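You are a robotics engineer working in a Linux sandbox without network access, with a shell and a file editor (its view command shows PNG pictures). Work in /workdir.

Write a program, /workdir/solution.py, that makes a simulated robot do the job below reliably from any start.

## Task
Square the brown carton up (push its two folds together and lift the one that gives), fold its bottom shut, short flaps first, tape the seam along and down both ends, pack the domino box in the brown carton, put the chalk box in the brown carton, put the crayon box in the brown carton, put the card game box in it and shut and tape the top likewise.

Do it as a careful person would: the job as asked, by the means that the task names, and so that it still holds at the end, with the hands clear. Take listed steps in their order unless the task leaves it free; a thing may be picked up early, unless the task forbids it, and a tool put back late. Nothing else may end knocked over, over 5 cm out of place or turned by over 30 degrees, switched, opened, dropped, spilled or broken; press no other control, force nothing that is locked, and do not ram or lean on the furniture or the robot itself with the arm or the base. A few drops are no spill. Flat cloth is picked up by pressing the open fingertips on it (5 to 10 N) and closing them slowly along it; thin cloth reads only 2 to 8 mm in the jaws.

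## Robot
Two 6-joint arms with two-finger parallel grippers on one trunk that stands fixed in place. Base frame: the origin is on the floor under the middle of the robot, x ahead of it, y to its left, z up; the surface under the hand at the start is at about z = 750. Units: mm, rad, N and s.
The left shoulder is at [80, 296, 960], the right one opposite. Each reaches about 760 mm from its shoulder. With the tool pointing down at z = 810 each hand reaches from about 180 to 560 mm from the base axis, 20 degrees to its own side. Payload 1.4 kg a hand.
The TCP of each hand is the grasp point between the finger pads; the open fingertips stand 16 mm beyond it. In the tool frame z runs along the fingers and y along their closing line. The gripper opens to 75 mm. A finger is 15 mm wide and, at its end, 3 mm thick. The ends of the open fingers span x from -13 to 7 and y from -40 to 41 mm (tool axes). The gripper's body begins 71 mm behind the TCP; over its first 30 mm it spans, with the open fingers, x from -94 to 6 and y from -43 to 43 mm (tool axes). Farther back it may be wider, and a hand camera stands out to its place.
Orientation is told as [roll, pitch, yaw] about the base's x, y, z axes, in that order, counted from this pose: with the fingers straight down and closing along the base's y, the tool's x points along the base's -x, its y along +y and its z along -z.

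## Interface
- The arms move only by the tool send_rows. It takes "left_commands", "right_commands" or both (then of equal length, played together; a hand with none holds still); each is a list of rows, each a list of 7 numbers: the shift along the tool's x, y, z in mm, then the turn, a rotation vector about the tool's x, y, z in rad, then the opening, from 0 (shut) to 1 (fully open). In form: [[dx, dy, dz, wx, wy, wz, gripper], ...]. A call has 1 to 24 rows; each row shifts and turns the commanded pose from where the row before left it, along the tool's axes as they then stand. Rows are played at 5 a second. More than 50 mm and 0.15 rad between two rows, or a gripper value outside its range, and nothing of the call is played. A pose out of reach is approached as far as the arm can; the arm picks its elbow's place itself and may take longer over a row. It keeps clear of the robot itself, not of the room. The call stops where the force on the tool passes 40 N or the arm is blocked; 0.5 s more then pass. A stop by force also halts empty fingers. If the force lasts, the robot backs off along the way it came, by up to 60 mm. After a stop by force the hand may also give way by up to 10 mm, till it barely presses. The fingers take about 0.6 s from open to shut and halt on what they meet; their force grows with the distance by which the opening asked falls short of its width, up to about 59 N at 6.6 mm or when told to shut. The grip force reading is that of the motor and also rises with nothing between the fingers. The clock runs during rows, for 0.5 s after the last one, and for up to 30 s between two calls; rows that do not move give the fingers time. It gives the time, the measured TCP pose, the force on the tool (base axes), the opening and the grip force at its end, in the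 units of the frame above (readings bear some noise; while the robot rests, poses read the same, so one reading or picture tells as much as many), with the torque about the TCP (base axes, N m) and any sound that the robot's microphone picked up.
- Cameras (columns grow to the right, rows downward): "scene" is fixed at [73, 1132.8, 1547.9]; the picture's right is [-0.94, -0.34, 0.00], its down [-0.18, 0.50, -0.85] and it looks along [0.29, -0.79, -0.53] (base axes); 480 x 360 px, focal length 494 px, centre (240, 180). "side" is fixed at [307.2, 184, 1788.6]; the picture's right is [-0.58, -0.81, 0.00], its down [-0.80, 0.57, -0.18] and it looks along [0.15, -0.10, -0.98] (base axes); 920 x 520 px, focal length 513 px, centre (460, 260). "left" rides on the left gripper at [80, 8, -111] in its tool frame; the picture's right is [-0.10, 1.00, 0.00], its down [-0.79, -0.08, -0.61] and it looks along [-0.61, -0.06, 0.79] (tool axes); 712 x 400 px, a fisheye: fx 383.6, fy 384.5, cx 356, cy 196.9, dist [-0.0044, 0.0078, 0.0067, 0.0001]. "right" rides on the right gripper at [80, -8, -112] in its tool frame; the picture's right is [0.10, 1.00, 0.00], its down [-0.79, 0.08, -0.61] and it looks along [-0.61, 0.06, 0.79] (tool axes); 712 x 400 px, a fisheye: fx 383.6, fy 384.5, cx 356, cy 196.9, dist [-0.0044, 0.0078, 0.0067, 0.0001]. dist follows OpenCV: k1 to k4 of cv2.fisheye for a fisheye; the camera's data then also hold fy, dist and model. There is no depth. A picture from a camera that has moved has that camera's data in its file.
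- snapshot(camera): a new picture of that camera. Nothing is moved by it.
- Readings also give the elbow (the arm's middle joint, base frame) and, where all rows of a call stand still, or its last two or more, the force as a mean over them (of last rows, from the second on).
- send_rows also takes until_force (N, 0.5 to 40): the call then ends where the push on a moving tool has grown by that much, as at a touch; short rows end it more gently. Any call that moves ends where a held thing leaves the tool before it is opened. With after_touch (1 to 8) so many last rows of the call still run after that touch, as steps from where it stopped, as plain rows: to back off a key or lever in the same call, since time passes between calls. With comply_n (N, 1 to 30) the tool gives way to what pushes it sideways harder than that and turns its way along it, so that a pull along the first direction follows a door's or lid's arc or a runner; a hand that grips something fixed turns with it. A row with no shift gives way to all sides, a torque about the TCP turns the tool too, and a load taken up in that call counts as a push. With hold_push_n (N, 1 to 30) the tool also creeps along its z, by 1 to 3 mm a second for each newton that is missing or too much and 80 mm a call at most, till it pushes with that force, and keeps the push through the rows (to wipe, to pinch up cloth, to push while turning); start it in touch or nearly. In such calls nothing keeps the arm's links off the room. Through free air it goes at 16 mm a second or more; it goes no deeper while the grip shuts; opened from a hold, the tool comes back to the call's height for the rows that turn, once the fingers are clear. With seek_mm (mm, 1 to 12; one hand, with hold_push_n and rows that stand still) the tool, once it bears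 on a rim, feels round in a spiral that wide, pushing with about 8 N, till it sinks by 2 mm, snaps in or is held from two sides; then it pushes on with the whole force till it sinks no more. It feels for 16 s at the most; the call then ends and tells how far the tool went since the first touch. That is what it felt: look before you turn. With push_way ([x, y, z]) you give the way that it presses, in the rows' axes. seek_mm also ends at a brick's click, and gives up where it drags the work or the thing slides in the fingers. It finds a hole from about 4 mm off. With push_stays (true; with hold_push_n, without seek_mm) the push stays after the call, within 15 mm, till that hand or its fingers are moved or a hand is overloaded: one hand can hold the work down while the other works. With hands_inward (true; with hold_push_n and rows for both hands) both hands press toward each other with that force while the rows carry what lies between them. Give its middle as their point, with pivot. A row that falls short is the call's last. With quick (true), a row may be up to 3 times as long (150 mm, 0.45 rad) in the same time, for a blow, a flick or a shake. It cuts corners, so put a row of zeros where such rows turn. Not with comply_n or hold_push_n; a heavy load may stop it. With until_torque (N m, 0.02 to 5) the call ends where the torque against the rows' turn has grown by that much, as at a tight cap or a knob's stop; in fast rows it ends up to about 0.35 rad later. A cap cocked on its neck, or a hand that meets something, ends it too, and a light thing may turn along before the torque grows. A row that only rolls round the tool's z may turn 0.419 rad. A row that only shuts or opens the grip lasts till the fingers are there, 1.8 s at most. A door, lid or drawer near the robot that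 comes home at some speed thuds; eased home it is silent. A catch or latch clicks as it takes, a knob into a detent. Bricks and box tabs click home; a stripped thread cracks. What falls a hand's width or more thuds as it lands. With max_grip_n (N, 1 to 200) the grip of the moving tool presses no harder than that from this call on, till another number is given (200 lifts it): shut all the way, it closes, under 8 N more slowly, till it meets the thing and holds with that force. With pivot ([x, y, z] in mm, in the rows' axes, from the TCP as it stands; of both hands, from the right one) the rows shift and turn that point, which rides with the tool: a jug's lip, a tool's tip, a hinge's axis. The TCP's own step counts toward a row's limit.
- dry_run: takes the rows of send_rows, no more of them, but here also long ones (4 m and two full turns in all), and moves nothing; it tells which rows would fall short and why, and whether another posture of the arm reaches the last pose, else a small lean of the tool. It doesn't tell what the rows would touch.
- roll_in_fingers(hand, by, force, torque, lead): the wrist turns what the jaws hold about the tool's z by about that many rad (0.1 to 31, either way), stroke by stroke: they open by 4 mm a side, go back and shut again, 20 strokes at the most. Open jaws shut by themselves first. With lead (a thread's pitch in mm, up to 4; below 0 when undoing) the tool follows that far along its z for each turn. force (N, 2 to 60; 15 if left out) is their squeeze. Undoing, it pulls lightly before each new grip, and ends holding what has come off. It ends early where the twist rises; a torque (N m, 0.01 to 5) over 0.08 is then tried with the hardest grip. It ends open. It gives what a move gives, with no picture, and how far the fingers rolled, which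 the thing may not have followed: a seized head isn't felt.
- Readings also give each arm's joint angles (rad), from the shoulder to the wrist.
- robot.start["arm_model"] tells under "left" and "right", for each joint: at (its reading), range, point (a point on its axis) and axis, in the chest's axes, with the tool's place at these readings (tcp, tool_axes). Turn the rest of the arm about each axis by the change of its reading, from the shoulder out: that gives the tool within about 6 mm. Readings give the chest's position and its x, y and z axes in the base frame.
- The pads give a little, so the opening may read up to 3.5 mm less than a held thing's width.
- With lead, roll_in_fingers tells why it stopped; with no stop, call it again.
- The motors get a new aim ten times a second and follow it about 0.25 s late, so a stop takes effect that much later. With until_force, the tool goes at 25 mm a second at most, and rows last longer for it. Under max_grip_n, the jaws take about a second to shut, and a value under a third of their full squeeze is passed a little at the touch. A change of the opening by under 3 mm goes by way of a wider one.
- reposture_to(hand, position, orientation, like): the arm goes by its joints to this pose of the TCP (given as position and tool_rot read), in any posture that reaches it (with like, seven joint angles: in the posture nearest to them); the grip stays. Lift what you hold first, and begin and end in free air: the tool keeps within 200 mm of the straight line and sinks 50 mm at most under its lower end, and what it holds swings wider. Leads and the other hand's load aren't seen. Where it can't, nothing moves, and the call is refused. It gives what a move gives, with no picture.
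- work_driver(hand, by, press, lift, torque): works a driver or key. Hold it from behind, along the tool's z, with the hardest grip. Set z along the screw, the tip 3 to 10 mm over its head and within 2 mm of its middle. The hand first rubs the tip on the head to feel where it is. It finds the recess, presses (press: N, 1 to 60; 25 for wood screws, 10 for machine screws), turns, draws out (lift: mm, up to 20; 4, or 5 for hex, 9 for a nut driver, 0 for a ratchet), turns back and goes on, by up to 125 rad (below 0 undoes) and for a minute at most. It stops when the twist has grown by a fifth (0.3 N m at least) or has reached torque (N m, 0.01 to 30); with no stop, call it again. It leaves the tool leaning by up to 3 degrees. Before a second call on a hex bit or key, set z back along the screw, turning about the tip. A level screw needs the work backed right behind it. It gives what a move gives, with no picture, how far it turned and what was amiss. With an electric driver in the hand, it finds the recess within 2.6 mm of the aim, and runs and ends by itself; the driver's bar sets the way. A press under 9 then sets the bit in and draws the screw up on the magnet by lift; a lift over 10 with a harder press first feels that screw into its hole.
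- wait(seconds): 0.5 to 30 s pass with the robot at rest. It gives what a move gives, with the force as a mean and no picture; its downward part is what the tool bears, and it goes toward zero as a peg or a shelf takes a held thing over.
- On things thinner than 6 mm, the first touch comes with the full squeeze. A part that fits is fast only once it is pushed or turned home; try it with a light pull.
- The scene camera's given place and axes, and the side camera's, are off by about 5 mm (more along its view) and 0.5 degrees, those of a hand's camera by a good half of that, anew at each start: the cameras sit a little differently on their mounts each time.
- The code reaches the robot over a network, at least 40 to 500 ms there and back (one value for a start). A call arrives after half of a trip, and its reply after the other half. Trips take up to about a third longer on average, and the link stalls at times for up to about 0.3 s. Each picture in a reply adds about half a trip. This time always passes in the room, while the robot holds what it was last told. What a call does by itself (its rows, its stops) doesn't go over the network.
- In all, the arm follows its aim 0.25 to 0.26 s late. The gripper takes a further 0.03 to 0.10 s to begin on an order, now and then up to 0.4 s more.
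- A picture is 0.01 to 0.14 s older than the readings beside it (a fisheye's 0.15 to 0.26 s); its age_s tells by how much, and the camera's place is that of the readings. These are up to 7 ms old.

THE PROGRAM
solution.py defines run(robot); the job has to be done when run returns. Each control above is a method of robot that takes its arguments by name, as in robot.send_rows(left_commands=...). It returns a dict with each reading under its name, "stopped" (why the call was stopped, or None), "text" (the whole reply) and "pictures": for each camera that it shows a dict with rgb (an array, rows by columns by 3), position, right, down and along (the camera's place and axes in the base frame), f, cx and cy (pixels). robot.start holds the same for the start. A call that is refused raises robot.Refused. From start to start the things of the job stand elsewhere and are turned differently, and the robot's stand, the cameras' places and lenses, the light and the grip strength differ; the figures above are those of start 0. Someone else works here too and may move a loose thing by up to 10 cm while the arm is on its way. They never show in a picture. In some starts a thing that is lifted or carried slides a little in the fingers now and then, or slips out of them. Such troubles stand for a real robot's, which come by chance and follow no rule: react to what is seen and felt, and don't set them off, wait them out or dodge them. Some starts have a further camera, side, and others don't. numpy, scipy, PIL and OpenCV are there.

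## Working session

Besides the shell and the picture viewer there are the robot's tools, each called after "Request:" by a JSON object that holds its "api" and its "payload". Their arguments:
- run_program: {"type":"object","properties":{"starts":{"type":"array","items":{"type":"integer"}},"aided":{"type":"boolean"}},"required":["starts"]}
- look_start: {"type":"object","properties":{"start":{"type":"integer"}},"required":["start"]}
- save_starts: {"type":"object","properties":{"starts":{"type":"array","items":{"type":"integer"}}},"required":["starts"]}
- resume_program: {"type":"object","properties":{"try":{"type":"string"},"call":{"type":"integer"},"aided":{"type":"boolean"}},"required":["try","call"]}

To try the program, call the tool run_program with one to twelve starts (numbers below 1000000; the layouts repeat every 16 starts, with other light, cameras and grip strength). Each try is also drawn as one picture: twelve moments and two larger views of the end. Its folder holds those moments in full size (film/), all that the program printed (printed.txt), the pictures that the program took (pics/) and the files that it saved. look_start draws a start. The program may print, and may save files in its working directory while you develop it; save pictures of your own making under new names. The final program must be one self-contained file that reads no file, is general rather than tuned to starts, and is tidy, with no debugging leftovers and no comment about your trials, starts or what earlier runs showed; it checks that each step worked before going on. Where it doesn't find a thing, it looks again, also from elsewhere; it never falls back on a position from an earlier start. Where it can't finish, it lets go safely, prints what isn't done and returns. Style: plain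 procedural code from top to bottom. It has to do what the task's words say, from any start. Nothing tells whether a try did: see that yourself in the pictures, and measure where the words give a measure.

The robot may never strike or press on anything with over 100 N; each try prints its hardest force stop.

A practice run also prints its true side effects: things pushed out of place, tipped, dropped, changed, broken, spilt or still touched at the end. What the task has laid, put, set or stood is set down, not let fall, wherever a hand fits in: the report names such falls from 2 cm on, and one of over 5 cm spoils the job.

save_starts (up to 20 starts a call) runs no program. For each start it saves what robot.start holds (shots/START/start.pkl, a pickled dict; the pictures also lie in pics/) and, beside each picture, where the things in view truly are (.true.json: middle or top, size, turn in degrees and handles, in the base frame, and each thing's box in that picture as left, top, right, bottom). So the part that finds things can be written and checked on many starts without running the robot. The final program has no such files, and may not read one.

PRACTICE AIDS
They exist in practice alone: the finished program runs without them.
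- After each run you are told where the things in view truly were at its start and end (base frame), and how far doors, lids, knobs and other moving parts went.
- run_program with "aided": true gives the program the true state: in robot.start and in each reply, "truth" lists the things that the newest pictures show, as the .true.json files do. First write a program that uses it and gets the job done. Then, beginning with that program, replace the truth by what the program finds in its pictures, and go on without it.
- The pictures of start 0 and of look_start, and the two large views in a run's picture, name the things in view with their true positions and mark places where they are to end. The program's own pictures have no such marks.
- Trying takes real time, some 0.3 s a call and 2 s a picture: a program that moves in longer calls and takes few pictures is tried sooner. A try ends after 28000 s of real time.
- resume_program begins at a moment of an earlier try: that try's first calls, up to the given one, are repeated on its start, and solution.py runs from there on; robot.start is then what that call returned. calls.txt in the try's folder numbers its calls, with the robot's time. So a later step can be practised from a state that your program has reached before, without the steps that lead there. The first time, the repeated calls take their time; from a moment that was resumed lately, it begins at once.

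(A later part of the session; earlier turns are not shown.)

```bash
cd /workdir; sed -n 1,420p src/c_steps.py
```

```text
# ---------------------------------------------------------------- loose boxes

def outline(centre, yaw, size, spacing=15.):
    xs = np.linspace(-size[0] / 2, size[0] / 2, int(size[0] / spacing) + 2)
    ys = np.linspace(-size[1] / 2, size[1] / 2, int(size[1] / spacing) + 2)
    return flat(centre) + np.array([(x, y, 0) for x in xs for y in ys]) @ about_z(yaw).T


def gap(points, area):
    """How far the nearest of the points lies outside a rectangle (centre, yaw, size)."""
    centre, yaw, size = area
    beyond = np.abs((points - centre) @ about_z(yaw))[..., :2] - np.array(size[:2]) / 2
    return (np.linalg.norm(np.maximum(beyond, 0), axis=-1) + np.minimum(beyond.max(axis=-1), 0)).min(axis=-1)


def on_board(points):
    centre, yaw = world['board']
    return (np.array(BOARD_SIZE) / 2 - np.abs((points - centre) @ about_z(yaw))[..., :2]).min(axis=(-1, -2))


def box_areas(but=None):
    return [(*world['boxes'][name], BOXES[name]) for name in world['boxes'] if name != but]


def gun_areas(hub, yaw):
    turn = about_z(yaw)
    return [(hub, yaw, (112, 112)), (hub + turn @ vec(80, -42, 0), yaw - 25, (95, 55)),
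            (hub + turn @ vec(-115, -25, 0), yaw, (135, 30))]


def work_areas():
    """Where the carton is tipped and turned."""
    spot = world['spot']
    return [(spot, 90, (236, 268)), (spot, 122, (240, 180)), (spot, TAPING_HEADING, (240, 180)),
            (spot + vec(0, -235, 0), 0, (150, 70))]


def box_tool(yaw, pitch=0., tilt=0.):
    """Tool axes over a box, with the camera toward yaw and lowered by pitch."""
    return about_z(yaw) @ about_x(tilt) @ about_y(pitch) @ np.diag([1., -1., -1.])


def box_grip(name, centre, yaw, pitch, tilt, along):
    return (flat(centre) + heading(yaw) * along + UP * (BOARD_TOP + BOXES[name][2] - 4),
            box_tool(yaw, pitch, tilt), min(1., (BOXES[name][1] + 26) / 75), ZERO)


def grip_room(name, aim, bulk):
    """Free room round the open hand at a box."""
    tips = aim[0] + block((-26, -aim[2] * 37.5 - 6, 0), (7, aim[2] * 37.5 + 6, 0)) @ aim[1].T
    hand = aim[0] + HAND_OUTLINE @ aim[1].T
    return min([gap(tips, area) for area in box_areas(name) + gun_areas(*world['gun'])]
               + [distance_to_block(hand, *bulk).min() - 12, distance_to_block(hand, *left_fence()).min() - 12,
                  distance_to_block(hand[hand[:, 2] > 800], *BEAM).min() - 12])


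def choose_grip(name, centre, yaw, along, hands, bulk):
    """The cost, hand and attitude (yaw, pitch, tilt) of the squarest grip on a box, or None."""
    choices = []
    for hand in hands:
        for way in (yaw, yaw + 180):
            for pitch in (0, 8, -8, 16):
                for tilt in (0, 6, -6, 12, -12):
                    aim = box_grip(name, centre, way, pitch, tilt, along)
                    if margin(hand, aim) > 0.12 and grip_room(name, aim, bulk) > 0:
                        cost = abs(pitch) + 2 * abs(tilt) + np.linalg.norm(flat(centre - ARM_BASE[hand])) / 10
                        choices.append((cost - 10 * min(margin(hand, aim), 0.4), hand, (way, pitch, tilt)))
    return min(choices, default=None)


def hover(hand, aim, height):
    return within_reach(hand, shifted(aim, UP * height))


def approach(hand, aim, height):
    make_way(hand, aim[0])
    swing(**{hand: hover(hand, aim, height + 30)})
    move(rest=1, **{hand: [hover(hand, aim, height)]})


def lift_away(hand):
    move(step=40, **{hand: [hover(hand, arms['aim'][hand], 80)]})


def drag_box(name):
    """Draw a box that cannot be gripped where it lies toward one of the arms."""
    centre, yaw = world['boxes'][name]
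    points = outline(centre, yaw, BOXES[name])
    others = box_areas(name) + gun_areas(*world['gun'])
    if world['carton'] is not None:
        others.append((*world['carton'], (LENGTH + 20, WIDTH + 20)))
    choices = []
    for hand in HANDS:
        distance = np.linalg.norm(flat(centre - ARM_BASE[hand]))
        for skew in (0, 20, -20, 40, -40, 60, -60):
            way = heading(bearing(ARM_BASE[hand] - centre) + skew)
            travel = max(60., distance - 490)
            behind = flat(centre) + way * (((points - centre) @ way).min() - 20) + UP * (BOARD_TOP + 8)
            tool = leaning(-way, 12)
            start = within_reach(hand, fingertip(behind, tool, 0.45))
            end = within_reach(hand, fingertip(behind + way * (travel + 20), tool, 0.45))
            room = min(gap(points + way * travel * k, area) for area in others for k in (0.5, 1))
            room = min(room, on_board(flat(centre)[None] + way * travel) - 30)
            if min(margin(hand, start), margin(hand, end)) > 0.1:
                choices.append((distance + abs(skew) - 5 * min(room, 15), hand, start, end))
    if not choices:
        raise Trouble(f'the {name} is out of reach')
    _, hand, start, end = min(choices, key=lambda choice: choice[0])
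    approach(hand, start, 70)
    move(step=15, **{hand: [start]})
    move(step=12, rest=1, **{hand: [end]})
    lift_away(hand)
    withdraw(hand)


def pick_box(name, along, hands=HANDS):
    """Grip a box at a distance along it from its middle and lift it; gives the hand and the grip's attitude."""
    for _ in range(6):
        find_box(name)
        choice = (choose_grip(name, *world['boxes'][name], along, hands, world['bulk'])
                  or choose_grip(name, *world['boxes'][name], along, HANDS, world['bulk']))
        if choice is None:
            drag_box(name)
            continue
        _, hand, (way, pitch, tilt) = choice
        expected = world['boxes'][name][0]
        approach(hand, box_grip(name, expected, way, pitch, tilt, along), 100)
        if see_box(name, hand) and np.linalg.norm(world['boxes'][name][0] - expected) < 30:
            centre, yaw = world['boxes'][name]
            way += wrapped(yaw - way, 180)
            aim = box_grip(name, centre, way, pitch, tilt, along)
            if margin(hand, aim) > 0:
                above = hover(hand, aim, 42)
                move(**{hand: [above]})
                move(step=15, rest=1, **{hand: [shifted(aim, flat(settle(hand, above)))]})
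                set_jaws(hand, 0., BOX_GRIP)
                move(step=20, **{hand: [hover(hand, (*aim[:2], 0., ZERO), 55)]})
                if holds_box(name, hand):
                    length, width, height = BOXES[name]
                    arms['held'][hand] = block((-along - length / 2, -width / 2, 0), (length / 2 - along, width / 2, height))
                    return hand, (way, pitch, tilt)
                move(step=15, **{hand: [(*aim[:2], 0., ZERO)]} if jaw_width(hand) > 5 else {hand: [above]})
                set_jaws(hand, 1.)
        lift_away(hand)
        withdraw(hand)
    raise Trouble(f'the {name} could not be gripped')


def holds_box(name, hand):
    return -6 < jaw_width(hand) - BOXES[name][1] < 4


def packing_grip(name):
    """How far from its middle a box is held to be packed."""
    return BOXES[name][0] / 2 - 18


def parking_place(name, hand, pitch, areas):
    """The cost, centre and yaw of a free place outside the areas from which a box can later be packed."""
    start = world['boxes'][name][0]
    hub, gun_yaw = world['gun']
    solid = box_areas(name) + gun_areas(hub, gun_yaw)
    standing = world['spot'], 90, (LENGTH + 20, WIDTH + 20), BOARD_TOP + 175
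    centres = outline(*world['board'], BOARD_SIZE, 15.)
    choices = []
    for yaw in range(0, 180, 15):
        points = centres[:, None] + outline(ZERO, yaw, BOXES[name], 25.)
        cost = (np.linalg.norm(centres - flat(start), axis=1) + 40 * np.maximum(0, 5 - on_board(points))
                - 40 * np.minimum(np.min([gap(points, area) for area in solid], axis=0), 20)
                - 20 * np.minimum(np.min([gap(points, area) for area in areas], axis=0), 15)
                - 3 * np.minimum(gap(points, (hub - heading(gun_yaw) * 50, gun_yaw, (220, 110))), 50))
        choices += [(cost[k], tuple(centres[k]), yaw) for k in range(len(centres))
                    if np.linalg.norm(flat(centres[k] - ARM_BASE[hand])) < 530]
    for cost, centre, yaw in sorted(choices)[:1500]:
        for way in (yaw, yaw - 180):
            aim = box_grip(name, vec(*centre), way, pitch, 0, 0)
            if margin(hand, aim) > 0.2 and grip_room(name, aim, world['bulk']) > 0 and choose_grip(
                    name, vec(*centre), way, packing_grip(name), HANDS, standing):
                return cost, vec(*centre), way
    return np.inf, start, world['boxes'][name][1]


def move_box_clear(name, areas):
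    hand = min(HANDS, key=lambda hand: parking_place(name, hand, 0, areas)[0])
    hand, (_, pitch, _) = pick_box(name, 0., [hand])
    _, centre, yaw = parking_place(name, hand, pitch, areas)
    aim = box_grip(name, centre, yaw, pitch, 0, 0)
    holding = (*aim[:2], 0., ZERO)
    approach(hand, holding, 60)
    move(step=15, rest=1, **{hand: [shifted(holding, flat(settle(hand, hover(hand, holding, 60))) - UP * 2)]})
    set_jaws(hand, aim[2])
    arms['held'][hand] = []
    world['boxes'][name] = centre, yaw
    lift_away(hand)
    withdraw(hand)


def clear_areas(areas, also_taken=()):
    for name in list(world['boxes']):
        if min(gap(outline(*world['boxes'][name], BOXES[name]), area) for area in areas) < 0:
            move_box_clear(name, areas + list(also_taken))


# ---------------------------------------------------------------- squaring up

def flat_area(centre, yaw, room=0.):
    """The flat carton, from the middle of the long wall that it lies on."""
    return centre - heading(yaw + 90) * 70, yaw, (241 + 2 * room, 340 + 2 * room)


def fold_areas(centre, yaw):
    """Where the fingers come down beside the flat carton's two folds."""
    turn = about_z(yaw)
    return [(centre + turn @ vec(0, 130, 0), yaw, (70, 60)), (centre + turn @ vec(45, 190, 0), yaw, (110, 80)),
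            (centre + turn @ vec(20, -262, 0), yaw, (90, 44))]


def swept_areas(goal, goal_yaw):
    """Where the flat carton and the fingers pass on its way to a goal."""
    start, start_yaw, _ = world['tube']
    places = [(start + (goal - start) * share, start_yaw + (goal_yaw - start_yaw) * share) for share in (0, 0.5, 1)]
    return ([flat_area(*place, 12) for place in places[1:]]
            + [(centre + about_z(yaw) @ vec(8, side * 190 - 70, 0), yaw, (60, 44)) for centre, yaw in places for side in (1, -1)])


def squaring_place():
    """The nearest place on the board where both arms have room and can push hard on the folds."""
    centre, yaw, _ = world['tube']
    board = world['board'][0]
    nearest = max(385., board[0] - 75)
    goal = vec(np.clip(centre[0], nearest, nearest + 20), np.clip(centre[1], -25, min(105., board[1] + 85)), 0)
    return (centre, yaw) if np.linalg.norm(goal - centre) < 22 and abs(yaw) < 7 else (goal, 0.)


def at_folds(centre, yaw, out=0., up=2., push=0., press=0.):
    """Upright shut fingers of both hands at the flat carton's two folds."""
    across = heading(yaw + 90)
    return {hand: within_reach(hand, fingertip(flat(centre) + across * (SIDE[hand] * (173 + out) - 70) + UP * (BOARD_TOP + up),
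                                               box_tool(yaw + 180), 0., -across * SIDE[hand] * push - UP * press), -across)
            for hand in HANDS}


def hover_both(station, height):
    return {hand: hover(hand, aim, height) for hand, aim in station.items()}


def slide_flat_carton(goal, goal_yaw):
    """Take the flat carton lightly between its folds and draw it over the board."""
    for _ in range(3):
        expected, yaw, _ = world['tube']
        swing(**hover_both(at_folds(expected, yaw, 18), 110))
        see_tube()
        if np.linalg.norm(world['tube'][0] - expected) < 25:
            break
    centre, yaw, _ = world['tube']
    move_both([at_folds(centre, yaw, 18, up) for up in (50, 17)], step=25)
    move_both([at_folds(centre, yaw, 18, -4)], step=3.5)
    move_both([at_folds(centre, yaw, push=3, press=1.5), at_folds(centre, yaw, push=7, press=1)], step=6, rest=1)
    move_both([at_folds(centre + (goal - centre) * share, yaw + (goal_yaw - yaw) * share, up=5, push=7)
               for share in np.linspace(0, 1, 5)], step=10, rest=2)
    move_both([at_folds(goal, goal_yaw, up=4), at_folds(goal, goal_yaw, 14, 10)], step=12)
    move_both([hover_both(at_folds(goal, goal_yaw, 18), 90)])
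    world['tube'] = goal, goal_yaw, 0.
    withdraw(*HANDS)
    see_tube()


def corner_offset(angle):
    """From the right-hand fold on the board to the corner that rises, in the lying carton's axes."""
    return vec(0, -140 * cos(radians(angle)), 140 * sin(radians(angle)))


def at_left_fold(turn, point, force=ZERO, lean=48.):
    tool = turn @ about_x(-lean) @ np.diag([-1., 1., -1.])
    return within_reach('left', fingertip(point, tool, 0., turn @ force), -turn[:, 1])


def at_right_fold(turn, point, force=ZERO, risen=0.):
    tool = turn @ axes(vec(0.05 + 0.35 * risen, 0.09, -1), vec(-1, 0, 0))
    return within_reach('right', fingertip(point, tool, 0., turn @ force), -turn[:, 1])


def left_fold():
    centre, yaw, _ = world['tube']
    return about_z(yaw), flat(centre) + UP * BOARD_TOP + heading(yaw + 90) * 100


def felt(hand, point, way):
    """The point, moved along a way to where the hand's fingers are."""
    return point + way * ((tip_position(hand) - point) @ way)


def open_tube(lean):
    """Push the two folds together and lift the right one, which gives, until the walls stand."""
    turn, fold = left_fold()
    across = turn[:, 1]

    def left(point, force=ZERO):
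        return at_left_fold(turn, point, force, lean)

    for _ in range(3):
        expected = fold
        swing(left=left(fold + across * 18 + UP * 110), right=at_right_fold(turn, fold - across * 358 + UP * 110))
        see_tube()
        turn, fold = left_fold()
        across = turn[:, 1]
        if np.linalg.norm(fold - expected) < 25:
            break
    corner = fold + turn @ (corner_offset(world['tube'][2]) - vec(0, 200, 0)) * vec(1, 1, 0)
    move(step=25, left=[left(fold + across * 18 + UP * z) for z in (50, 17)],
         right=[at_right_fold(turn, corner - across * 18 + UP * z) for z in (50, 17)])
    move(step=3.5, left=[left(fold + across * 18 - UP * 5)], right=[at_right_fold(turn, corner - across * 18 - UP * 4)])
    move(step=6, rest=1, left=[left(fold + UP * 2, vec(0, -4, -2.5))], right=[at_right_fold(turn, corner + UP * 2, vec(0, 4, -1.5))])
    fold, corner = felt('left', fold, across), felt('right', corner, across)
    if abs((fold - corner) @ across - 342) > 16:
        move(left=[hover('left', left(fold + across * 18), 60)], right=[hover('right', at_right_fold(turn, corner - across * 18), 60)])
        return

    def raise_corner(stations, step):
        lefts, rights = [], []
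        for angle, push in stations:
            way = unit(vec(0, 200, 0) - corner_offset(angle))
            lefts.append(left(fold + UP * 2, vec(0, -push * way[1], -2)))
            rights.append(at_right_fold(turn, corner + across * 140 + turn @ corner_offset(angle) + UP * (3 - angle / 8),
                                        way * push, min(1., angle / 70)))
        move(step=step, rest=1, left=lefts, right=rights)

    try:
        raise_corner(((0, 12),), 14)
        raise_corner(((4, 22), (5, 33), (5, 33), (7, 33), (9, 33), (9, 33), (15, 24), (22, 17), (30, 12), (42, 9)), 15)
        opened = np.linalg.norm(tip_position('left') - tip_position('right')) < 331
        if not opened:
            raise_corner(((22, 12), (3, 8)), 14)
    except Stopped:
        opened = False
    if not opened:
        move(left=[left(fold + across * 18 + UP * 5)], right=[at_right_fold(turn, corner - across * 18 + UP * 5)])
        move(**{hand: [hover(hand, arms['aim'][hand], 60)] for hand in HANDS})
        return
    raise_corner(((60, 6), (78, 5), (95, 4.5)), 14)
    fold = felt('left', fold, across)
    move(step=16, rest=1, left=[left(fold + UP * 2, vec(0, 0, -2))],
         right=[at_right_fold(turn, fold + turn @ corner_offset(angle) - UP * 8 - across * (200 + back), ZERO, 1.)
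                for angle, back in ((70, 0), (50, 5), (35, 15), (20, 30))])
    move(left=[left(fold + across * 20 + UP * 40), left(fold + across * 45 + UP * 90)], right=[hover('right', arms['aim']['right'], 70)])
    world['tube'] = fold - across * 100, world['tube'][1], 45.
    world['bulk'] = fold - across * 160, world['tube'][1], (242, 320), BOARD_TOP + 110


def set_creases(most):
    """Fold the walls well past square, so that they stay square when they spring back."""
    turn, fold = left_fold()
    across, sprung = turn[:, 1], world['tube'][2]
    tool = turn @ axes(vec(0.25, 0.58, -1), vec(-1, 0, 0))

    def hook(angle, force=ZERO, up=0., back=0.):
        lead = fold + turn @ corner_offset(angle) + UP * (7 + up) + across * (36 - 200 - back)
        return within_reach('right', fingertip(lead - tool[:, 1] * 21.5, tool, 40 / 75, turn @ force), -tool[:, 1])

    def prop(out, up, force=ZERO):
        return at_left_fold(turn, fold + across * out + UP * up, force, 40.)

    swing(left=prop(45, 100), right=hook(sprung, up=65, back=15))
    move(left=[prop(20, 50), prop(14, 17)], right=[hook(sprung, up=45, back=15), hook(sprung, up=25, back=15)])
    move(step=4, left=[prop(10, -3)], right=[hook(sprung, up=3, back=15)])
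    move(step=12, rest=1, left=[prop(2, 2, vec(0, 0, -2))], right=[hook(sprung, up=3)])
    move(step=12, rest=1, left=[prop(0, 2, vec(0, -3, -2))],
         right=[hook(angle, vec(0, 2, 0), 2) for angle in np.arange(sprung + 12, 75, 15)]
         + [hook(max(80, sprung), vec(0, 3, -1)), hook(95, vec(0, 3, -6))])
    fold = felt('left', fold, across) - across * 2
    move(step=20, rest=1, left=[prop(90, 75)], right=[hook(95, vec(0, 2, -6))])
    move(step=12, rest=1, right=[hook(angle, vec(0, 1.5, -6)) for angle in np.linspace(100, most, 4)])
    dwell(CREASE_TIME)
    move(step=12, rest=1, right=[hook(angle, -UP * push) for angle, push in ((120, 5), (112, 4), (95, 3))]
         + [hook(85, up=8, back=12), hook(75, up=30, back=25)])
    move(right=[hover('right', arms['aim']['right'], 50)])
    world['tube'] = fold - across * 100, world['tube'][1], 85.
    world['bulk'] = *world['tube'][:2], (242, 215), BOARD_TOP + 145


def place_flat_carton():
    """Make room for the work and bring the flat carton to where it can be squared."""
    for _ in range(3):
        centre, yaw, _ = world['tube']
        goal, goal_yaw = squaring_place()
        swept = swept_areas(goal, goal_yaw) if goal is not centre else []
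        clear_areas(work_areas() + fold_areas(goal, goal_yaw) + swept, [flat_area(centre, yaw)])
        if not swept:
            break
        slide_flat_carton(goal, goal_yaw)


def square_up():
    leans, overs = [48, 48, 53, 44, 50, 46], [135, 142, 146]
    while world['tube'][2] < (80 if len(overs) > 1 else 74):
        if not leans or not overs:
            raise Trouble('the carton does not stay square')
        if world['tube'][2] < 15:
            place_flat_carton()
            open_tube(leans.pop(0))
        else:
            set_creases(overs.pop(0))
        withdraw(*HANDS)
        see_tube()


# ---------------------------------------------------------------- turning the carton over

def pointing_in(hand):
    """Tool axes of a hand that points at the carton from its own side."""
    return leaning(heading(-92 * SIDE[hand]), 60) @ about_z(-60 * SIDE[hand])


def clamp_aim(hand, centre, turn, force=0., out=0.):
    """A hand on its short wall: the right on two fingers that turn with the carton, the left on one point."""
    outward = turn[:, 1] * SIDE[hand]
    point = centre + outward * (LENGTH / 2 + 1 + out)
    if hand == 'left':
        return fingertip(point, pointing_in(hand), 0., -outward * force)
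    forward = turn @ about_y(32)[:, 0]
```

```bash
cd /workdir; sed -n 420,830p src/c_steps.py
```

```text
    forward = turn @ about_y(32)[:, 0]
    tool = axes(forward * sin(radians(32)) - outward * cos(radians(32)), -forward - outward)
    return fingertip(point, tool, 62 / 75, -outward * force, 4.)


def tip_over(centre, way, low, high):
    """Clamp the carton between its short walls, lift it, tip it a quarter forward and set it down.

    low and high are its extent from the centre: (ahead, up).
    """
    goal, yaw = world['spot'], way - 90
    corners = block((low[0], -LENGTH / 2, low[1]), (high[0], LENGTH / 2, high[1]))

    def clamps(middle, turn, force=0., out=0.):
        return {hand: clamp_aim(hand, middle, turn, force, out) for hand in HANDS}

    while abs(yaw) > 4 and margin('right', clamps(centre, about_z(yaw), out=38)['right']) < 0.08:
        yaw *= 0.8
    turn = about_z(yaw)
    swing(**hover_both(clamps(centre, turn, out=38), 50))
    move_both([clamps(centre, turn, out=20)])
    move_both([clamps(centre, turn, 1.), clamps(centre, turn, CLAMP_FORCE)], step=6, rest=1)
    stations = []
    for share in np.linspace(0, 1, 11):
        turn = about_z(yaw * (1 - share) ** 2) @ about_y(90 * share)
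        middle = flat(centre + (goal - centre) * share) + UP * (BOARD_TOP + 26 - (corners @ turn[2]).min())
        stations.append(clamps(middle, turn, CLAMP_FORCE))
    move_both(stations, step=22, rest=1)
    middle = middle - UP * 28
    move_both([clamps(middle, turn, CLAMP_FORCE), clamps(middle, turn, 1.)], step=6, rest=1)
    move_both([hover_both(clamps(middle, turn, out=15), 8), hover_both(clamps(middle, turn, out=35), 45)], step=12)
    world['carton'] = goal, 90.
    world['bulk'] = goal + vec(high[1] + low[1], 0, 0) / 2, 0, (high[1] - low[1], LENGTH), BOARD_TOP + high[0] - low[0]
    withdraw(*HANDS)


def stand_bottom_up():
    centre, yaw, angle = world['tube']
    middle = flat(centre) + UP * (BOARD_TOP + 2) + about_z(yaw) @ corner_offset(angle) / 2
    tip_over(middle, yaw + 90, (-121, -72), (121, 72))
    see_carton(BOTTOM_UP_Z)


def turn_crosswise(level):
    """Push at two opposite corners until the short walls face the arms again."""
    centre, start = world['carton']

    def corners(share, out=0., up=0.):
        way = start + (90 - start) * share
        middle = centre + (world['spot'] - centre) * share + UP * (level + up)
        return {hand: fingertip(middle + SIDE[hand] * (heading(way) * (LENGTH / 2 + 1 + out) + heading(way - 90) * 48 * np.sign(start - 90)),
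                                pointing_in(hand)) for hand in HANDS}

    swing(**corners(0, 45, 60))
    move_both([corners(0, 25)])
    move_both([corners(share) for share in np.linspace(0, 1, 7)], step=10, rest=1)
    move_both([corners(1, 20), corners(1, 35, 60)], step=20)
    world['carton'] = world['spot'], 90.
    world['bulk'] = *world['carton'], (LENGTH, WIDTH), level + 53
    withdraw(*HANDS)


def turn_upright():
    repeat(turn_crosswise, BOTTOM_UP_Z, lambda: abs(world['carton'][1] - 90) < 12, 'the carton does not turn')
    centre, way = world['carton']
    tip_over(flat(centre) + UP * BOTTOM_UP_Z, way, (-73, -121), (73, 53))
    see_carton_on_side()
    centre, way = world['carton']
    tip_over(flat(centre) - heading(way - 90) * 22 + UP * (BOARD_TOP + 73), way, (-99, -73), (75, 73))
    see_carton(UPRIGHT_Z)


# ---------------------------------------------------------------- flaps

def carton_axes(level):
    """The middle of the upper rim, the way along the seam toward the near end, and the way across it."""
    centre, way = world['carton']
    return flat(centre) + UP * (level + HEIGHT / 2), heading(way), heading(way - 90)


def on_flap(hinge, inward, angle, tool, force=0., off=0.):
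    """Shut fingers on the outside of a flap that is folded in by an angle."""
    c, s = cos(radians(angle)), sin(radians(angle))
    normal = UP * s - inward * c
    return fingertip(hinge + (UP * c + inward * s) * 55 + normal * (2 + off), tool, 0., -normal * force,
                     np.interp(angle, [30, 80], [-10, 4]))


def fold_short_flaps(level):
    """Fold both in against each other and hold them well past level, so that they stay down."""
    rim, along, _ = carton_axes(level)
    pointing = {'left': heading(180 + max(90., bearing(along))), 'right': heading(min(90., bearing(along)))}

    def press(angle, force=0., off=0.):
        lean = np.interp(angle, [0, 45, 90, 125], [55, 45, 33, 28])
        return {hand: on_flap(rim + along * SIDE[hand] * LENGTH / 2, -along * SIDE[hand], angle,
                              leaning(pointing[hand], lean), force, off) for hand in HANDS}

    swing(**{hand: hover(hand, aim, 45) for hand, aim in press(0, off=45).items()})
    move_both([press(0, off=30)])
    move_both([press(0, off=5), press(20, 2), press(45, 4)], step=12, rest=1)
    move_both([press(70, 5), press(90, 5), press(110, 5), press(125, 4), press(136, 4)], step=12, rest=1)
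    dwell(CREASE_TIME)
    move_both([press(110), press(90), press(70), press(45, off=5), press(20, off=40)], step=18)
    withdraw(*HANDS)


def turn_for_taping(level):
    """Take the carton by a standing long flap and swing it round so that the gun can run along its seam."""
    def grip(centre, way, up, opening):
        point = flat(centre) + UP * (level + HEIGHT / 2 + 48 + up) + heading(way - 90) * WIDTH / 2 + heading(way) * 30
        return point, leaning(-heading(way), 45), opening, ZERO

    centre, way = world['carton']
    goal = world['spot']
    swing(left=grip(centre, way, 75, 0.8))
    move(step=20, rest=1, left=[grip(centre, way, 0, 0.8)])
    set_jaws('left', 0., 200)
    move(step=15, turn=0.1, rest=2, left=[grip(centre + (goal - centre) * k, way + (TAPING_HEADING - way) * k, 3 * (k < 1), 0.)
                                          for k in np.linspace(0, 1, 9)])
    set_jaws('left', 0.6)
    move(left=[grip(goal, TAPING_HEADING, 75, 0.6)])
    world['carton'] = goal, TAPING_HEADING
    world['bulk'] = *world['carton'], (LENGTH, WIDTH), level + 121
    withdraw('left')


def fold_long_flaps(level):
    """Fold both shut and hold them a while; they spring back about halfway."""
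    rim, _, across = carton_axes(level)
    pointing = {'left': heading(265), 'right': across}

    def press(angle, force=0., off=0.):
        lean = np.interp(angle, [0, 90], [54, 50])
        return {hand: on_flap(rim + UP * 3.5 + across * SIDE[hand] * WIDTH / 2, -across * SIDE[hand], angle,
                              leaning(pointing[hand], lean), force, off) for hand in HANDS}

    swing(**{hand: hover(hand, aim, 50) for hand, aim in press(0, off=50).items()})
    move_both([press(0, off=30)])
    for angle, force in ((5, 2), (20, 6), (35, 8), (50, 9), (65, 10), (80, 10), (92, 11)):
        move_both([press(angle, force)], step=10, rest=1)
    dwell(CREASE_TIME)
    move_both([press(70, 2), press(50, off=5), press(35, off=25)], step=15)
    world['bulk'] = *world['carton'], (LENGTH, WIDTH), rim[2] + 50
    withdraw(*HANDS)


def repeat(step, level, done, complaint):
    for _ in range(3):
        step(level)
        see_carton(level)
        if done():
            return
    raise Trouble(complaint)


def fold_flaps(level):
    repeat(fold_short_flaps, level, lambda: min(world['short']) > 72, 'the short flaps do not stay folded')
    repeat(turn_for_taping, level, lambda: abs(world['carton'][1] - TAPING_HEADING) < 9
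           and np.linalg.norm(world['carton'][0] - world['spot']) < 25, 'the carton does not turn')
    repeat(fold_long_flaps, level, lambda: min(world['long']) > 38, 'the long flaps do not stay folded')


# ---------------------------------------------------------------- tape gun

def gun_grip(second):
    """The hand's place in the gun's axes: camera toward the handle's end, or, for taping, toward the roller."""
    if second:
        return GUN_HANDLE, axes(vec(sin(radians(15)), 0, -cos(radians(15))), vec(1, 0, 0))
    return GUN_HANDLE - vec(10, 0, 0), axes(vec(sin(radians(12)), 0, -cos(radians(12))), vec(-1, 0, 0))


def gun_aim(roller, gun, second=True, opening=0., force=ZERO):
    place, tool = gun_grip(second)
    return roller + gun @ place, gun @ tool, opening, force


def lying_gun_aim(hub, yaw, second, opening=0.):
    return gun_aim(flat(hub) + UP * GUN_LYING_Z - about_z(yaw) @ GUN_HUB, about_z(yaw), second, opening)


def roller_position():
    position, tool = pose('right')
    place, grip = gun_grip(True)
    return position - tool @ grip.T @ place


def holds_gun():
    return 15 < jaw_width('right') < 30


def bear_gun(second):
    place, tool = gun_grip(second)
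    arms['load']['right'] = 3.7, tool.T @ (vec(-115, 55, 0) - place), tool.T @ -place
    arms['held']['right'] = (GUN_OUTLINE - place) @ tool


def grip_gun(second):
    """Look at the lying gun from above, grip its handle and lift it a little."""
    for _ in range(4):
        expected = world['gun'][0]
        approach('right', lying_gun_aim(*world['gun'], False, 1.), 120)
        if not see_gun():
            lift_away('right')
            find_gun()
        elif np.linalg.norm(world['gun'][0] - expected) < 30:
            aim = lying_gun_aim(*world['gun'], second, 0.75)
            if margin('right', aim) < 0:
                return False
            swing(right=backed(aim, 90))
            move(right=[backed(aim, 45)])
            move(step=15, rest=2, right=[shifted(aim, flat(settle('right', backed(aim, 45))) - UP * 2)])
            set_jaws('right', 0., 200)
            if holds_gun():
                bear_gun(second)
                move(step=15, rest=1, right=[shifted(lying_gun_aim(*world['gun'], second), UP * 45)])
                return True
            set_jaws('right', 0.75)
            move(right=[backed(aim, 90)])
    raise Trouble('the tape gun could not be gripped')


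def lay_gun(hub, yaw, second):
    aim = lying_gun_aim(hub, yaw, second)
    move(step=20, turn=0.1, right=[shifted(aim, UP * 45)])
    move(step=8, rest=1, right=[shifted(aim, flat(settle('right', shifted(aim, UP * 45))))])
    arms['load']['right'], arms['held']['right'] = None, []
    set_jaws('right', 0.)
    set_jaws('right', 0.75)
    move(right=[backed(arms['aim']['right'], 100)])
    world['gun'] = hub, yaw


def regrip_place():
    """A free place near the gun where it lies so turned that the hand can take it either way round."""
    hub, yaw = world['gun']
    taken = box_areas() + work_areas()
    choices = []
    for shift in outline(ZERO, 0, (200, 100), 20.):
        for turned in range(int(yaw), int(yaw) + 100, 5):
            if on_board((hub + shift)[None]) > 42 and min(
                    margin('right', lying_gun_aim(hub + shift, turned, second)) for second in (False, True)) > 0.2:
                points = np.vstack([outline(*area, 25.) for area in gun_areas(hub + shift, turned)])
                room = min(gap(points, area) for area in taken)
                choices.append((np.linalg.norm(shift) / 10 + (turned - yaw) / 3 - 2 * min(room, 25), tuple(hub + shift), turned))
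    _, place, turned = min(choices)
    return vec(*place), turned


def take_gun():
    for _ in range(3):
        if margin('right', lying_gun_aim(*world['gun'], True)) > 0.05 and grip_gun(True):
            move(step=25, right=[shifted(arms['aim']['right'], UP * 90)])
            return
        grip_gun(False)
        lay_gun(*regrip_place(), False)
    raise Trouble('the tape gun could not be taken for taping')


def put_gun_down():
    swing(right=shifted(lying_gun_aim(*world['gun'], True), UP * 110))
    lay_gun(*world['gun'], True)
    lift_away('right')
    withdraw('right')


def put_gun_back():
    grip_gun(False)
    lay_gun(*world['gun home'], False)
    lift_away('right')
    withdraw('right')


# ---------------------------------------------------------------- taping

def seam_aim(level, spot, height, pitch, push=0., press=0., offset=ZERO):
    """The roller at a spot along the seam and a height over it, pushing along the seam and pressing down."""
    rim, along, _ = carton_axes(level)
    c, s = cos(radians(pitch)), sin(radians(pitch))
    nose, back = -along * c - UP * s, UP * c - along * s
    return gun_aim(rim + along * spot + UP * (5.3 + height) + offset, np.column_stack([nose, back, np.cross(nose, back)]),
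                   force=along * push - UP * press)


def astride_seam(level, up=0., force=ZERO):
    rim, along, _ = carton_axes(level)
    return fingertip(rim + along * 70 + UP * (5.2 + up), leaning(-along, 38), 0.9, force, 7.)


def beside_seam(level, up=0., force=ZERO):
    rim, along, across = carton_axes(level)
    return fingertip(rim + across * 52 + UP * (5.2 + up), leaning(about_z(-45) @ -along, 48), 0., force, 7.)


def run_tape(level):
    """Roll one strip up the far end, along the seam and down the near end, and cut it."""
    ready = seam_aim(level, -150, 75, 80)
    move(rest=1, right=[ready])
    error = see_roller(level)
    rim, along, across = carton_axes(level)
    lane, lead = -error, ZERO

    def roll(step, *stations, **hold):
        nonlocal lead
        move(step=step, rest=1, right=[seam_aim(level, *station, offset=lane + lead) for station in stations], **hold)
        lead = across * np.clip((lead - 0.7 * (roller_position() - rim - lane)) @ across, -15, 15)

    firm, against = [astride_seam(level, 0, -UP * 17)], [astride_seam(level, 0, -UP * 18 - along * 4)]
    swing(left=astride_seam(level, 75))
    move(step=10, rest=1, left=[astride_seam(level, 30)] + firm)
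    roll(25, (-145, -52, 80))
    roll(10, (-122, -52, 80))
    roll(8, (-116, -52, 80, 6), left=against)
    lane = lane + along * np.clip((roller_position() - rim - lane) @ along + 115, -12, 12)
    roll(6, (-116, -25, 80, 6, -1))
    roll(6, (-116, 0, 80, 6, -1))
    roll(8, (-118, 4, 80, 1), (-120, 42, 78), left=firm)
    roll(8, (-82, 42, 76, 1))
    roll(6, (-82, 18, 76, 1))
    roll(6, (-82, 12.5, 76, 1, 7))
    roll(6, (-55, 12.5, 72, 2, 7))
    firm, against = [beside_seam(level, 0, -UP * 15)], [beside_seam(level, 0, -UP * 18 + along * 4)]
    move(step=15, left=[astride_seam(level, 30)])
    move(step=15, rest=1, left=[beside_seam(level, 30)] + firm)
    for spot, pitch in ((-30, 64), (-5, 56), (20, 50), (45, 45), (70, 42), (92, 40)):
        roll(8, (spot, 12.5, pitch, 2, 7))
    roll(8, (98, 18, 40), (132, 24, 38), (132, -8, 38))
    roll(6, (116, -8, 38, -7), left=against)
    roll(6, (116, -30, 38, -7, 1))
    roll(6, (116, -52, 38, -7, 1))
    roll(6, (116, -52, 52, -3))
    roll(10, (142, -50, 52), left=firm)
    roll(20, (135, 50, 52))
    move(step=20, left=[beside_seam(level, 20), backed(beside_seam(level, 20), 90)])
    move(right=[seam_aim(level, 0, 75, 60), ready])
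    withdraw('left')


def tape_seam(level):
    take_gun()
    swing(right=seam_aim(level, -160, 75, 80))
    run_tape(level)
    see_carton(level)
    put_gun_down()


# ---------------------------------------------------------------- packing

def slot_aims(name, hand, slot, floor, pitch):
    """The way of a held box from above the open carton down to its slot."""
    rim, along, _ = carton_axes(UPRIGHT_Z)
    length, _, height = BOXES[name]
    best = None
    for way in (world['carton'][1] + 90, world['carton'][1] - 90):
        def at(spot, z):
            tilt = 8 * spot / 60 * (heading(way - 90) @ along)
            return within_reach(hand, (flat(rim) + along * spot + heading(way) * 39 + UP * z, box_tool(way, 0, tilt), 0., ZERO))
        low = BOARD_TOP + 7 + floor + height - 4 + (length - 18) * sin(radians(max(0., pitch))) / 2
        aims = [at(slot / 4, z) for z in (1000, 940, 880)] + [at(slot / 2, 850), at(slot, max(low + 8, 828)), at(slot, low - 3)]
        score = min(margin(hand, aim) for aim in aims) + aims[-1][1][:, 2] @ -UP
        if best is None or score > best[0]:
            best = score, aims
    return best[1]


def pack_box(name, slot, floor):
    hand, (_, pitch, _) = pick_box(name, packing_grip(name))
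    aims = slot_aims(name, hand, slot, floor, pitch)
    lift_away(hand)
    swing(**{hand: aims[0]})
    offset = flat(settle(hand, aims[0]))
    move(step=20, **{hand: [shifted(aim, offset) for aim in aims[1:3]]})
    offset = flat(settle(hand, aims[2]))
    move(step=10, rest=1, **{hand: [shifted(aim, offset) for aim in aims[3:]]})
    set_jaws(hand, (BOXES[name][1] + 9) / 75)
    opening = arms['aim'][hand][2]
    arms['held'][hand] = []
    move(step=20, **{hand: [(*shifted(aim, offset)[:2], opening, ZERO) for aim in
                            [shifted(aims[-1], UP * 25)] + aims[3::-1]]})
    del world['boxes'][name]
    withdraw(hand)
    see_carton(UPRIGHT_Z)


def pack():
    for name, slot, floor in (('domino box', 60, 0), ('chalk box', -60, 0), ('crayon box', 0, 0), ('card game box', 0, 28)):
        pack_box(name, slot, floor)


# ---------------------------------------------------------------- the job

def prepare():
    survey()
    board, yaw = world['board']
    world['spot'] = vec(max(378., board[0] - 95), min(20., board[1] + 85), 0)
    world['gun home'] = world['gun']


def begin(robot):
    arms.update(robot=robot, reply=robot.start, heard='', astray=set(), sent={}, aim={}, load={hand: None for hand in HANDS},
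                held={hand: [] for hand in HANDS})
    for hand in HANDS:
        accept_pose(hand, min(1., jaw_width(hand) / 75))
    world.update(boxes={}, carton=None, bulk=NOTHING, board=None)


STEPS = [prepare, square_up, stand_bottom_up, lambda: fold_flaps(BOTTOM_UP_Z), lambda: tape_seam(BOTTOM_UP_Z), turn_upright,
         pack, lambda: fold_flaps(UPRIGHT_Z), lambda: tape_seam(UPRIGHT_Z), put_gun_back]
```

```bash
cd /workdir; cat dev/aid.py; cat dev/cam.py; cat dev/tr.sh dev/fk.sh; cat dev/mont.py dev/crop.py
```

```text
"""dev wrapper: builds the job from src/, adds logging, checkpoints and (optionally) truth in place of vision"""
import sys,pickle,os,types,time,copy
sys.path.insert(0,'/workdir/dev')
import numpy as np, lib, steps
from kin import *
np.set_printoptions(precision=1,suppress=True,linewidth=200)
def build(vision):
    J=types.ModuleType('job')
    for f in ['a_motion']+(['b_vision'] if vision else [])+['c_steps']:
        exec(compile(open(f'/workdir/src/{f}.py').read(),f+'.py','exec'),J.__dict__)
    return J
class Spy:
    def __init__(s,r,n=0): s.r=r; s.start=r.start; s.n=n; s.last=r.start; s.log=[]; s.truth={}; s.pics=[]; s.cur={}; s.note(r.start)
    def note(s,r):
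        if 'left_position' in r: s.last=r
        for t in r.get('truth') or []: s.truth[t['name']]=t
        s.cur={t['name']:t for t in r.get('truth') or []} or getattr(s,'cur',{})
    def T(s): return s.cur
    @property
    def Refused(s): return s.r.Refused
    def __getattr__(s,k):
        def f(**kw):
            r=getattr(s.r,k)(**kw); s.n+=1; s.note(r)
            if hasattr(s,'hook'): s.hook(k,kw,r)
            return r
        return f
def fmt(v): return ' '.join(f'{x:.0f}' for x in v)
def state(spy):
    T=spy.T(); o=steps.cpose(spy) if T else None; g=lambda n:(f"{T['brown carton '+n]['now']:.0f}" if 'brown carton '+n in T else '?')
    if o is None: return ''
    return f"C {fmt(o[0])} top {o[1][0,0]:.2f} {o[1][1,0]:.2f} {o[1][2,0]:.2f} az {degrees(atan2(o[1][1,1],o[1][0,1]))%180:.0f} th {o[2]:.0f} b "+' '.join(g(k+' bottom flap') for k in('left','right','front','back'))+' t '+' '.join(g(k+' top flap') for k in('left','right','front','back'))
def truth_layer(J,spy,fake):
    W=J.world
    def snap(tag,hands=J.HANDS,fixed=()):
        if fake or getattr(J,'NOSNAP',0): return
        P={}
        for c in list(hands)+list(fixed): P[c]=spy.snapshot(camera=c)['pictures'][c]
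        spy.pics.append(dict(tag=tag,n=spy.n,pics=P,truth=copy.deepcopy(spy.T()),alltruth=copy.deepcopy(spy.truth),world=copy.deepcopy(W),reply={k:v for k,v in spy.last.items() if k not in('pictures','truth')}))
    def gun():
        g=spy.truth['red tape gun']; W['gun']=J.flat(np.array(g['centre'])+Rz(radians(g['yaw']))@V(31,7.5,0)),g['yaw']
    def box(n): t=spy.truth[n]; W['boxes'][n]=J.flat(t['centre']),t['yaw']
    def survey():
        J.swing(**{h:(*J.arm_chain(h,V(-J.SIDE[h]*0.3,0,1.6,1.45,0,0))[:2],1.,J.ZERO) for h in J.HANDS}); snap('survey',fixed=('scene','side'))
        import lay; k=int(os.environ.get('LAY') or os.getcwd().split('start')[-1])%16; W['board']=V(*lay.BOARD[k],0),0.
        for n,t in {**lay.truth(k+16),**lay.truth(k)}.items(): spy.truth.setdefault(n,t)
        spy.truth.setdefault('red tape gun',{'centre':[lay.BOARD[k][0]+9,lay.BOARD[k][1]-360,788],'yaw':0})
        for n in J.BOXES: box(n)
        gun(); t=spy.truth['brown carton inside']; y=t['yaw']+90; W['tube']=J.flat(np.array(t['top'])+Rz(radians(y))@V(45,0,0)),y,0.
    def see_tube():
        snap('tube',fixed=('scene',))
        if fake: return True
        c,R,th=steps.cpose(spy); W['tube']=J.flat(c-R@V(0,-70*cos(radians(th)),70*sin(radians(th)))),degrees(atan2(R[1,1],R[0,1]))-90,th; return True
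    def carton(tag,level=None):
        snap(tag,fixed=('scene',))
        if fake: W['short']=W['long']=(90,90); return True
        c,R,th=steps.cpose(spy); want={J.BOTTOM_UP_Z:-1,J.UPRIGHT_Z:1,None:0}[level]
        if abs(R[2,0]-want)>0.15 or level and abs(c[2]-level)>12: raise J.Trouble('carton stands wrong')
        end='bottom' if want<0 else 'top'; g=lambda n:spy.truth.get(f'brown carton {n} {end} flap',{'now':0})['now']
        W['short']=g('left'),g('right'); W['long']=g('front'),g('back')
        c,R,th=steps.cpose(spy); a=degrees(atan2(R[1,1],R[0,1]))%180 if abs(R[2,1])<.7 else degrees(atan2(R[1,0],R[0,0]))%180
        W['carton']=J.flat(c),a; return True
    def see_box(n,h):
        snap('box '+n,(h,))
        if not fake: box(n)
        return True
    def see_gun():
        snap('gun',('right',))
        if not fake: gun()
        return True
    def see_roller(level):
        snap(f'roller {level}',('left',),('scene',))
        if fake: return J.ZERO
        p,R=J.pose('right'); err=lib.true_gun(spy.truth['red tape gun'],R@J.gun_grip(True)[1].T)[0]-J.roller_position(); print('roller error',err); return err
    J.__dict__.update(survey=survey,see_tube=see_tube,see_carton=lambda l:carton(f'carton {l}',l),see_carton_on_side=lambda:carton('side'),
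        see_box=see_box,find_box=lambda n:None if fake else box(n),see_gun=see_gun,find_gun=gun,see_roller=see_roller)
def make(vision=False,frm=None,steps_=None,patch=None):
    """frm=(run,step): go on from that run's checkpoint"""
    def run(robot):
        fake=type(robot).__name__=='Fake2'; J=build(vision); spy=Spy(robot); J.begin(spy); first=0; marks={}
        if not vision: truth_layer(J,spy,fake)
        if frm:
            marks=pickle.load(open(f'/workdir/runs/{frm[0]}/marks.pkl','rb')); m=marks[frm[1]]; first=frm[1]; marks={k:v for k,v in marks.items() if k<first}
            J.world.update(m['world']); J.arms.update(m['arms']); spy.n=m['n']; spy.truth={**m['truth'],**spy.truth}
        if patch: patch(J,spy)
        out=open('trace.txt','w')
        def hook(k,kw,r):
            if fake: return robot.check(J,k,kw)
            if k=='snapshot': return
            f=sys._getframe(2); names=[]
            while f and f.f_code.co_filename in('a_motion.py','b_vision.py','c_steps.py'):
                if f.f_code.co_filename!='a_motion.py': names.append(f'{f.f_code.co_name}:{f.f_lineno}')
                f=f.f_back
            hs=[h for h in J.HANDS if h+'_commands' in kw]; J.arms['reply']=r
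            s=f"{spy.n} t{r['clock']:.0f} {'<'.join(names[:2])} "+' '.join(f"{h[0]}[{fmt(J.pose(h)[0]-J.arms['aim'][h][0])} F {fmt(r[h+'_wrist_force'])} w{J.jaw_width(h):.0f}]" for h in hs)+' | '+state(spy)
            g=spy.T().get('red tape gun')
            if g and J.arms['load']['right'] and J.world['carton'] and any(n.startswith('run_tape') for n in names):
                o=steps.cpose(spy); e=J.heading(J.world['carton'][1]); A=np.array([e,np.cross(e,lib.UP),lib.UP])
                if o: s+=' roller '+fmt(A@(lib.true_gun(g,J.pose('right')[1]@J.gun_grip(True)[1].T)[0]-o[0]-lib.UP*52.3))
            for n in J.BOXES:
                if n in spy.T() and any(x.startswith(('pack_box','pick_box','drag','move_box')) for x in names):
                    t=spy.T()[n]
                    if np.abs(np.array(t['centre'])-seen.get(n,0)).max()>1.5: s+=f" {n[:4]} {fmt(t['centre'])} y{t['yaw']:.0f} t{t.get('tilt',0):.0f}"
                    seen[n]=np.array(t['centre'])
            s+=' '+' '.join(l[:150] for l in r['text'].split('\n') if l.startswith(('heard','stopped')) or 'reach' in l)
            print(s,file=out,flush=True)
        seen={}; spy.hook=hook
        try:
            for i in range(first,(steps_ or len(J.STEPS))+1):
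                marks[i]=dict(n=spy.n,world=copy.deepcopy(J.world),arms={k:copy.deepcopy(v) for k,v in J.arms.items() if k not in('robot','reply')},truth=copy.deepcopy(spy.truth),reply={k:v for k,v in spy.last.items() if k!='pictures'})
                pickle.dump(marks,open('marks.pkl','wb')); print('step',i,'call',spy.n,'t',spy.last['clock'],'' if fake else state(spy),flush=True)
                if i<(steps_ or len(J.STEPS)): J.STEPS[i]()
        except J.Trouble:
            print(''.join(l for l in __import__('traceback').format_exc().splitlines(True)[-7:]),state(spy) if not fake else '')
        finally:
            pickle.dump(spy.pics,open('looks.pkl','wb'))
    return run
from kin import *
import cv2, json
from PIL import Image
class Cam:
    def __init__(s,d):
        s.p=np.array(d['position'],float); M=np.column_stack([d['right'],d['down'],d['along']]).astype(float)
        u,_,v=np.linalg.svd(M); s.R=u@v
        s.f=d['f']; s.fy=d.get('fy',d['f']); s.c=V(d['cx'],d['cy']); s.k=np.array(d['dist']) if d.get('model')=='fisheye' else None
        s.rgb=d.get('rgb')
    def proj(s,P):
        Q=(np.atleast_2d(P)-s.p)@s.R
        if s.k is None: xy=Q[:,:2]/Q[:,2:3]
        else:
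            r=np.hypot(Q[:,0],Q[:,1])+1e-9; t=np.arctan2(r,Q[:,2]); t2=t*t
            xy=Q[:,:2]*(t*(1+t2*(s.k[0]+t2*(s.k[1]+t2*(s.k[2]+t2*s.k[3]))))/r)[:,None]
        return xy*[s.f,s.fy]+s.c-0.5
    def ray(s,uv):
        xy=(np.atleast_2d(uv)+0.5-s.c)/[s.f,s.fy]
        if s.k is None: d=np.column_stack([xy,np.ones(len(xy))])
        else:
            r=np.hypot(*xy.T)+1e-9; t=r.copy()
            for _ in range(8):
                t2=t*t; t=r/(1+t2*(s.k[0]+t2*(s.k[1]+t2*(s.k[2]+t2*s.k[3]))))
            d=np.column_stack([xy*(np.sin(t)/r)[:,None],np.cos(t)])
        d=d@s.R.T
        return d/np.linalg.norm(d,axis=1,keepdims=True)
    def hit(s,uv,z):
        d=s.ray(uv); return s.p+d*((z-s.p[2])/d[:,2])[:,None]
def load(path):
    d=json.load(open(path[:-4]+'.json')) if __import__('os').path.exists(path[:-4]+'.json') else json.load(open(__import__('os').path.dirname(path)+'/000_'+path[:-4].split('_')[-1]+'.json'))
    d['rgb']=np.array(Image.open(path).convert('RGB')); return Cam(d)
def box_edges(c,size,yaw):
    R=Rz(radians(yaw)); P=np.array([[x,y,z] for x in(-.5,.5) for y in(-.5,.5) for z in(-.5,.5)])*size@R.T+c
    return [(P[i],P[j]) for i in range(8) for j in range(i) if bin(i^j).count('1')==1]
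def draw(img,cam,edges,col=(255,0,255),S=1):
    for a,b in edges:
        uv=(cam.proj(np.linspace(a,b,20))+0.5)*S-0.5
        if np.abs(uv).max()<5000: cv2.polylines(img,[np.round(uv*16).astype(np.int32)],False,col,1,cv2.LINE_AA,4)
def ortho(cam,z,x0,x1,y0,y1,res=1.0):
    xs=np.arange(x1,x0,-res); ys=np.arange(y1,y0,-res)
    X,Y=np.meshgrid(xs,ys,indexing='ij'); uv=cam.proj(np.column_stack([X.ravel(),Y.ravel(),np.full(X.size,z)])).reshape(*X.shape,2).astype(np.float32)
    return cv2.remap(cam.rgb,uv[...,0],uv[...,1],cv2.INTER_CUBIC)
#!/bin/bash
# tr.sh RUN pattern
grep -E "$2" /workdir/runs/$1/trace.txt | sed -E 's/ t [-0-9?]+ [-0-9?]+ [-0-9?]+ [-0-9?]+//; s/<[a-z_]+:[0-9]+//; s/ b [-0?1]+ [-0?1]+ [-0?1]+ [-0?1]+//; s/top 1.00 -?0.0. -?0.0. //' | cut -c1-${3:-150}
#!/bin/bash
# all warnings once, with the starts where they occur
cd /workdir; for s in "$@"; do echo $s; done | xargs -P2 -I{} sh -c 'python dev/fake2.py {} > /tmp/fk_{}.txt 2>&1'
python - "$@" <<'P'
import sys,re,collections
W=collections.OrderedDict(); T=[]
for s in sys.argv[1:]:
    L=open(f'/tmp/fk_{s}.txt').read().split('\n')
    for l in L:
        m=re.match(r'\s+FAKE (.*) (\S+)$',l)
        if m: W.setdefault(m[1].replace("'",''),[]).append(f'{s}:{m[2]}')
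        elif l.startswith('=='): T.append(s+':'+l.split()[4])
        elif 'Trouble' in l or 'Error' in l: print(s,*[x.split('"')[-1].strip(', ') for x in L if x.startswith('  File')][-4:],l)
        elif l.startswith('#'): print(s,l)
for k,v in W.items(): print(k,*(v if len(v)<5 else [f'{len(v)}x',min(v,key=lambda x:float(x.split(':')[1]))]))
print(*T)
P
import sys
from PIL import Image, ImageDraw
def mont(files,out,cols=2,scale=1.0):
    ims=[Image.open(f).convert('RGB') for f in files]
    ims=[i.resize((int(i.width*scale),int(i.height*scale)),Image.LANCZOS) for i in ims]
    w=max(i.width for i in ims);h=max(i.height for i in ims)
    W=Image.new('RGB',(w*cols,h*((len(ims)+cols-1)//cols)))
    for k,i in enumerate(ims):
        ImageDraw.Draw(i).text((4,4),files[k].split('/')[-1],fill=(255,255,0))
        W.paste(i,((k%cols)*w,(k//cols)*h))
    W.save(out)
if __name__=='__main__':
    mont(sys.argv[4:],sys.argv[1],int(sys.argv[2]),float(sys.argv[3]))
import sys,glob
from PIL import Image
# crop.py x0 y0 x1 y1 scale files...
x0,y0,x1,y1=map(int,sys.argv[1:5]); s=float(sys.argv[5]); fs=sys.argv[6:]
w,h=int((x1-x0)*s),int((y1-y0)*s); n=max(1,min(len(fs),1900//w))
o=Image.new('RGB',(w*n,h*((len(fs)+n-1)//n)))
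for i,f in enumerate(fs): o.paste(Image.open(f).convert('RGB').crop((x0,y0,x1,y1)).resize((w,h),Image.LANCZOS),(w*(i%n),h*(i//n)))
o.save('/workdir/v/a.png')
```

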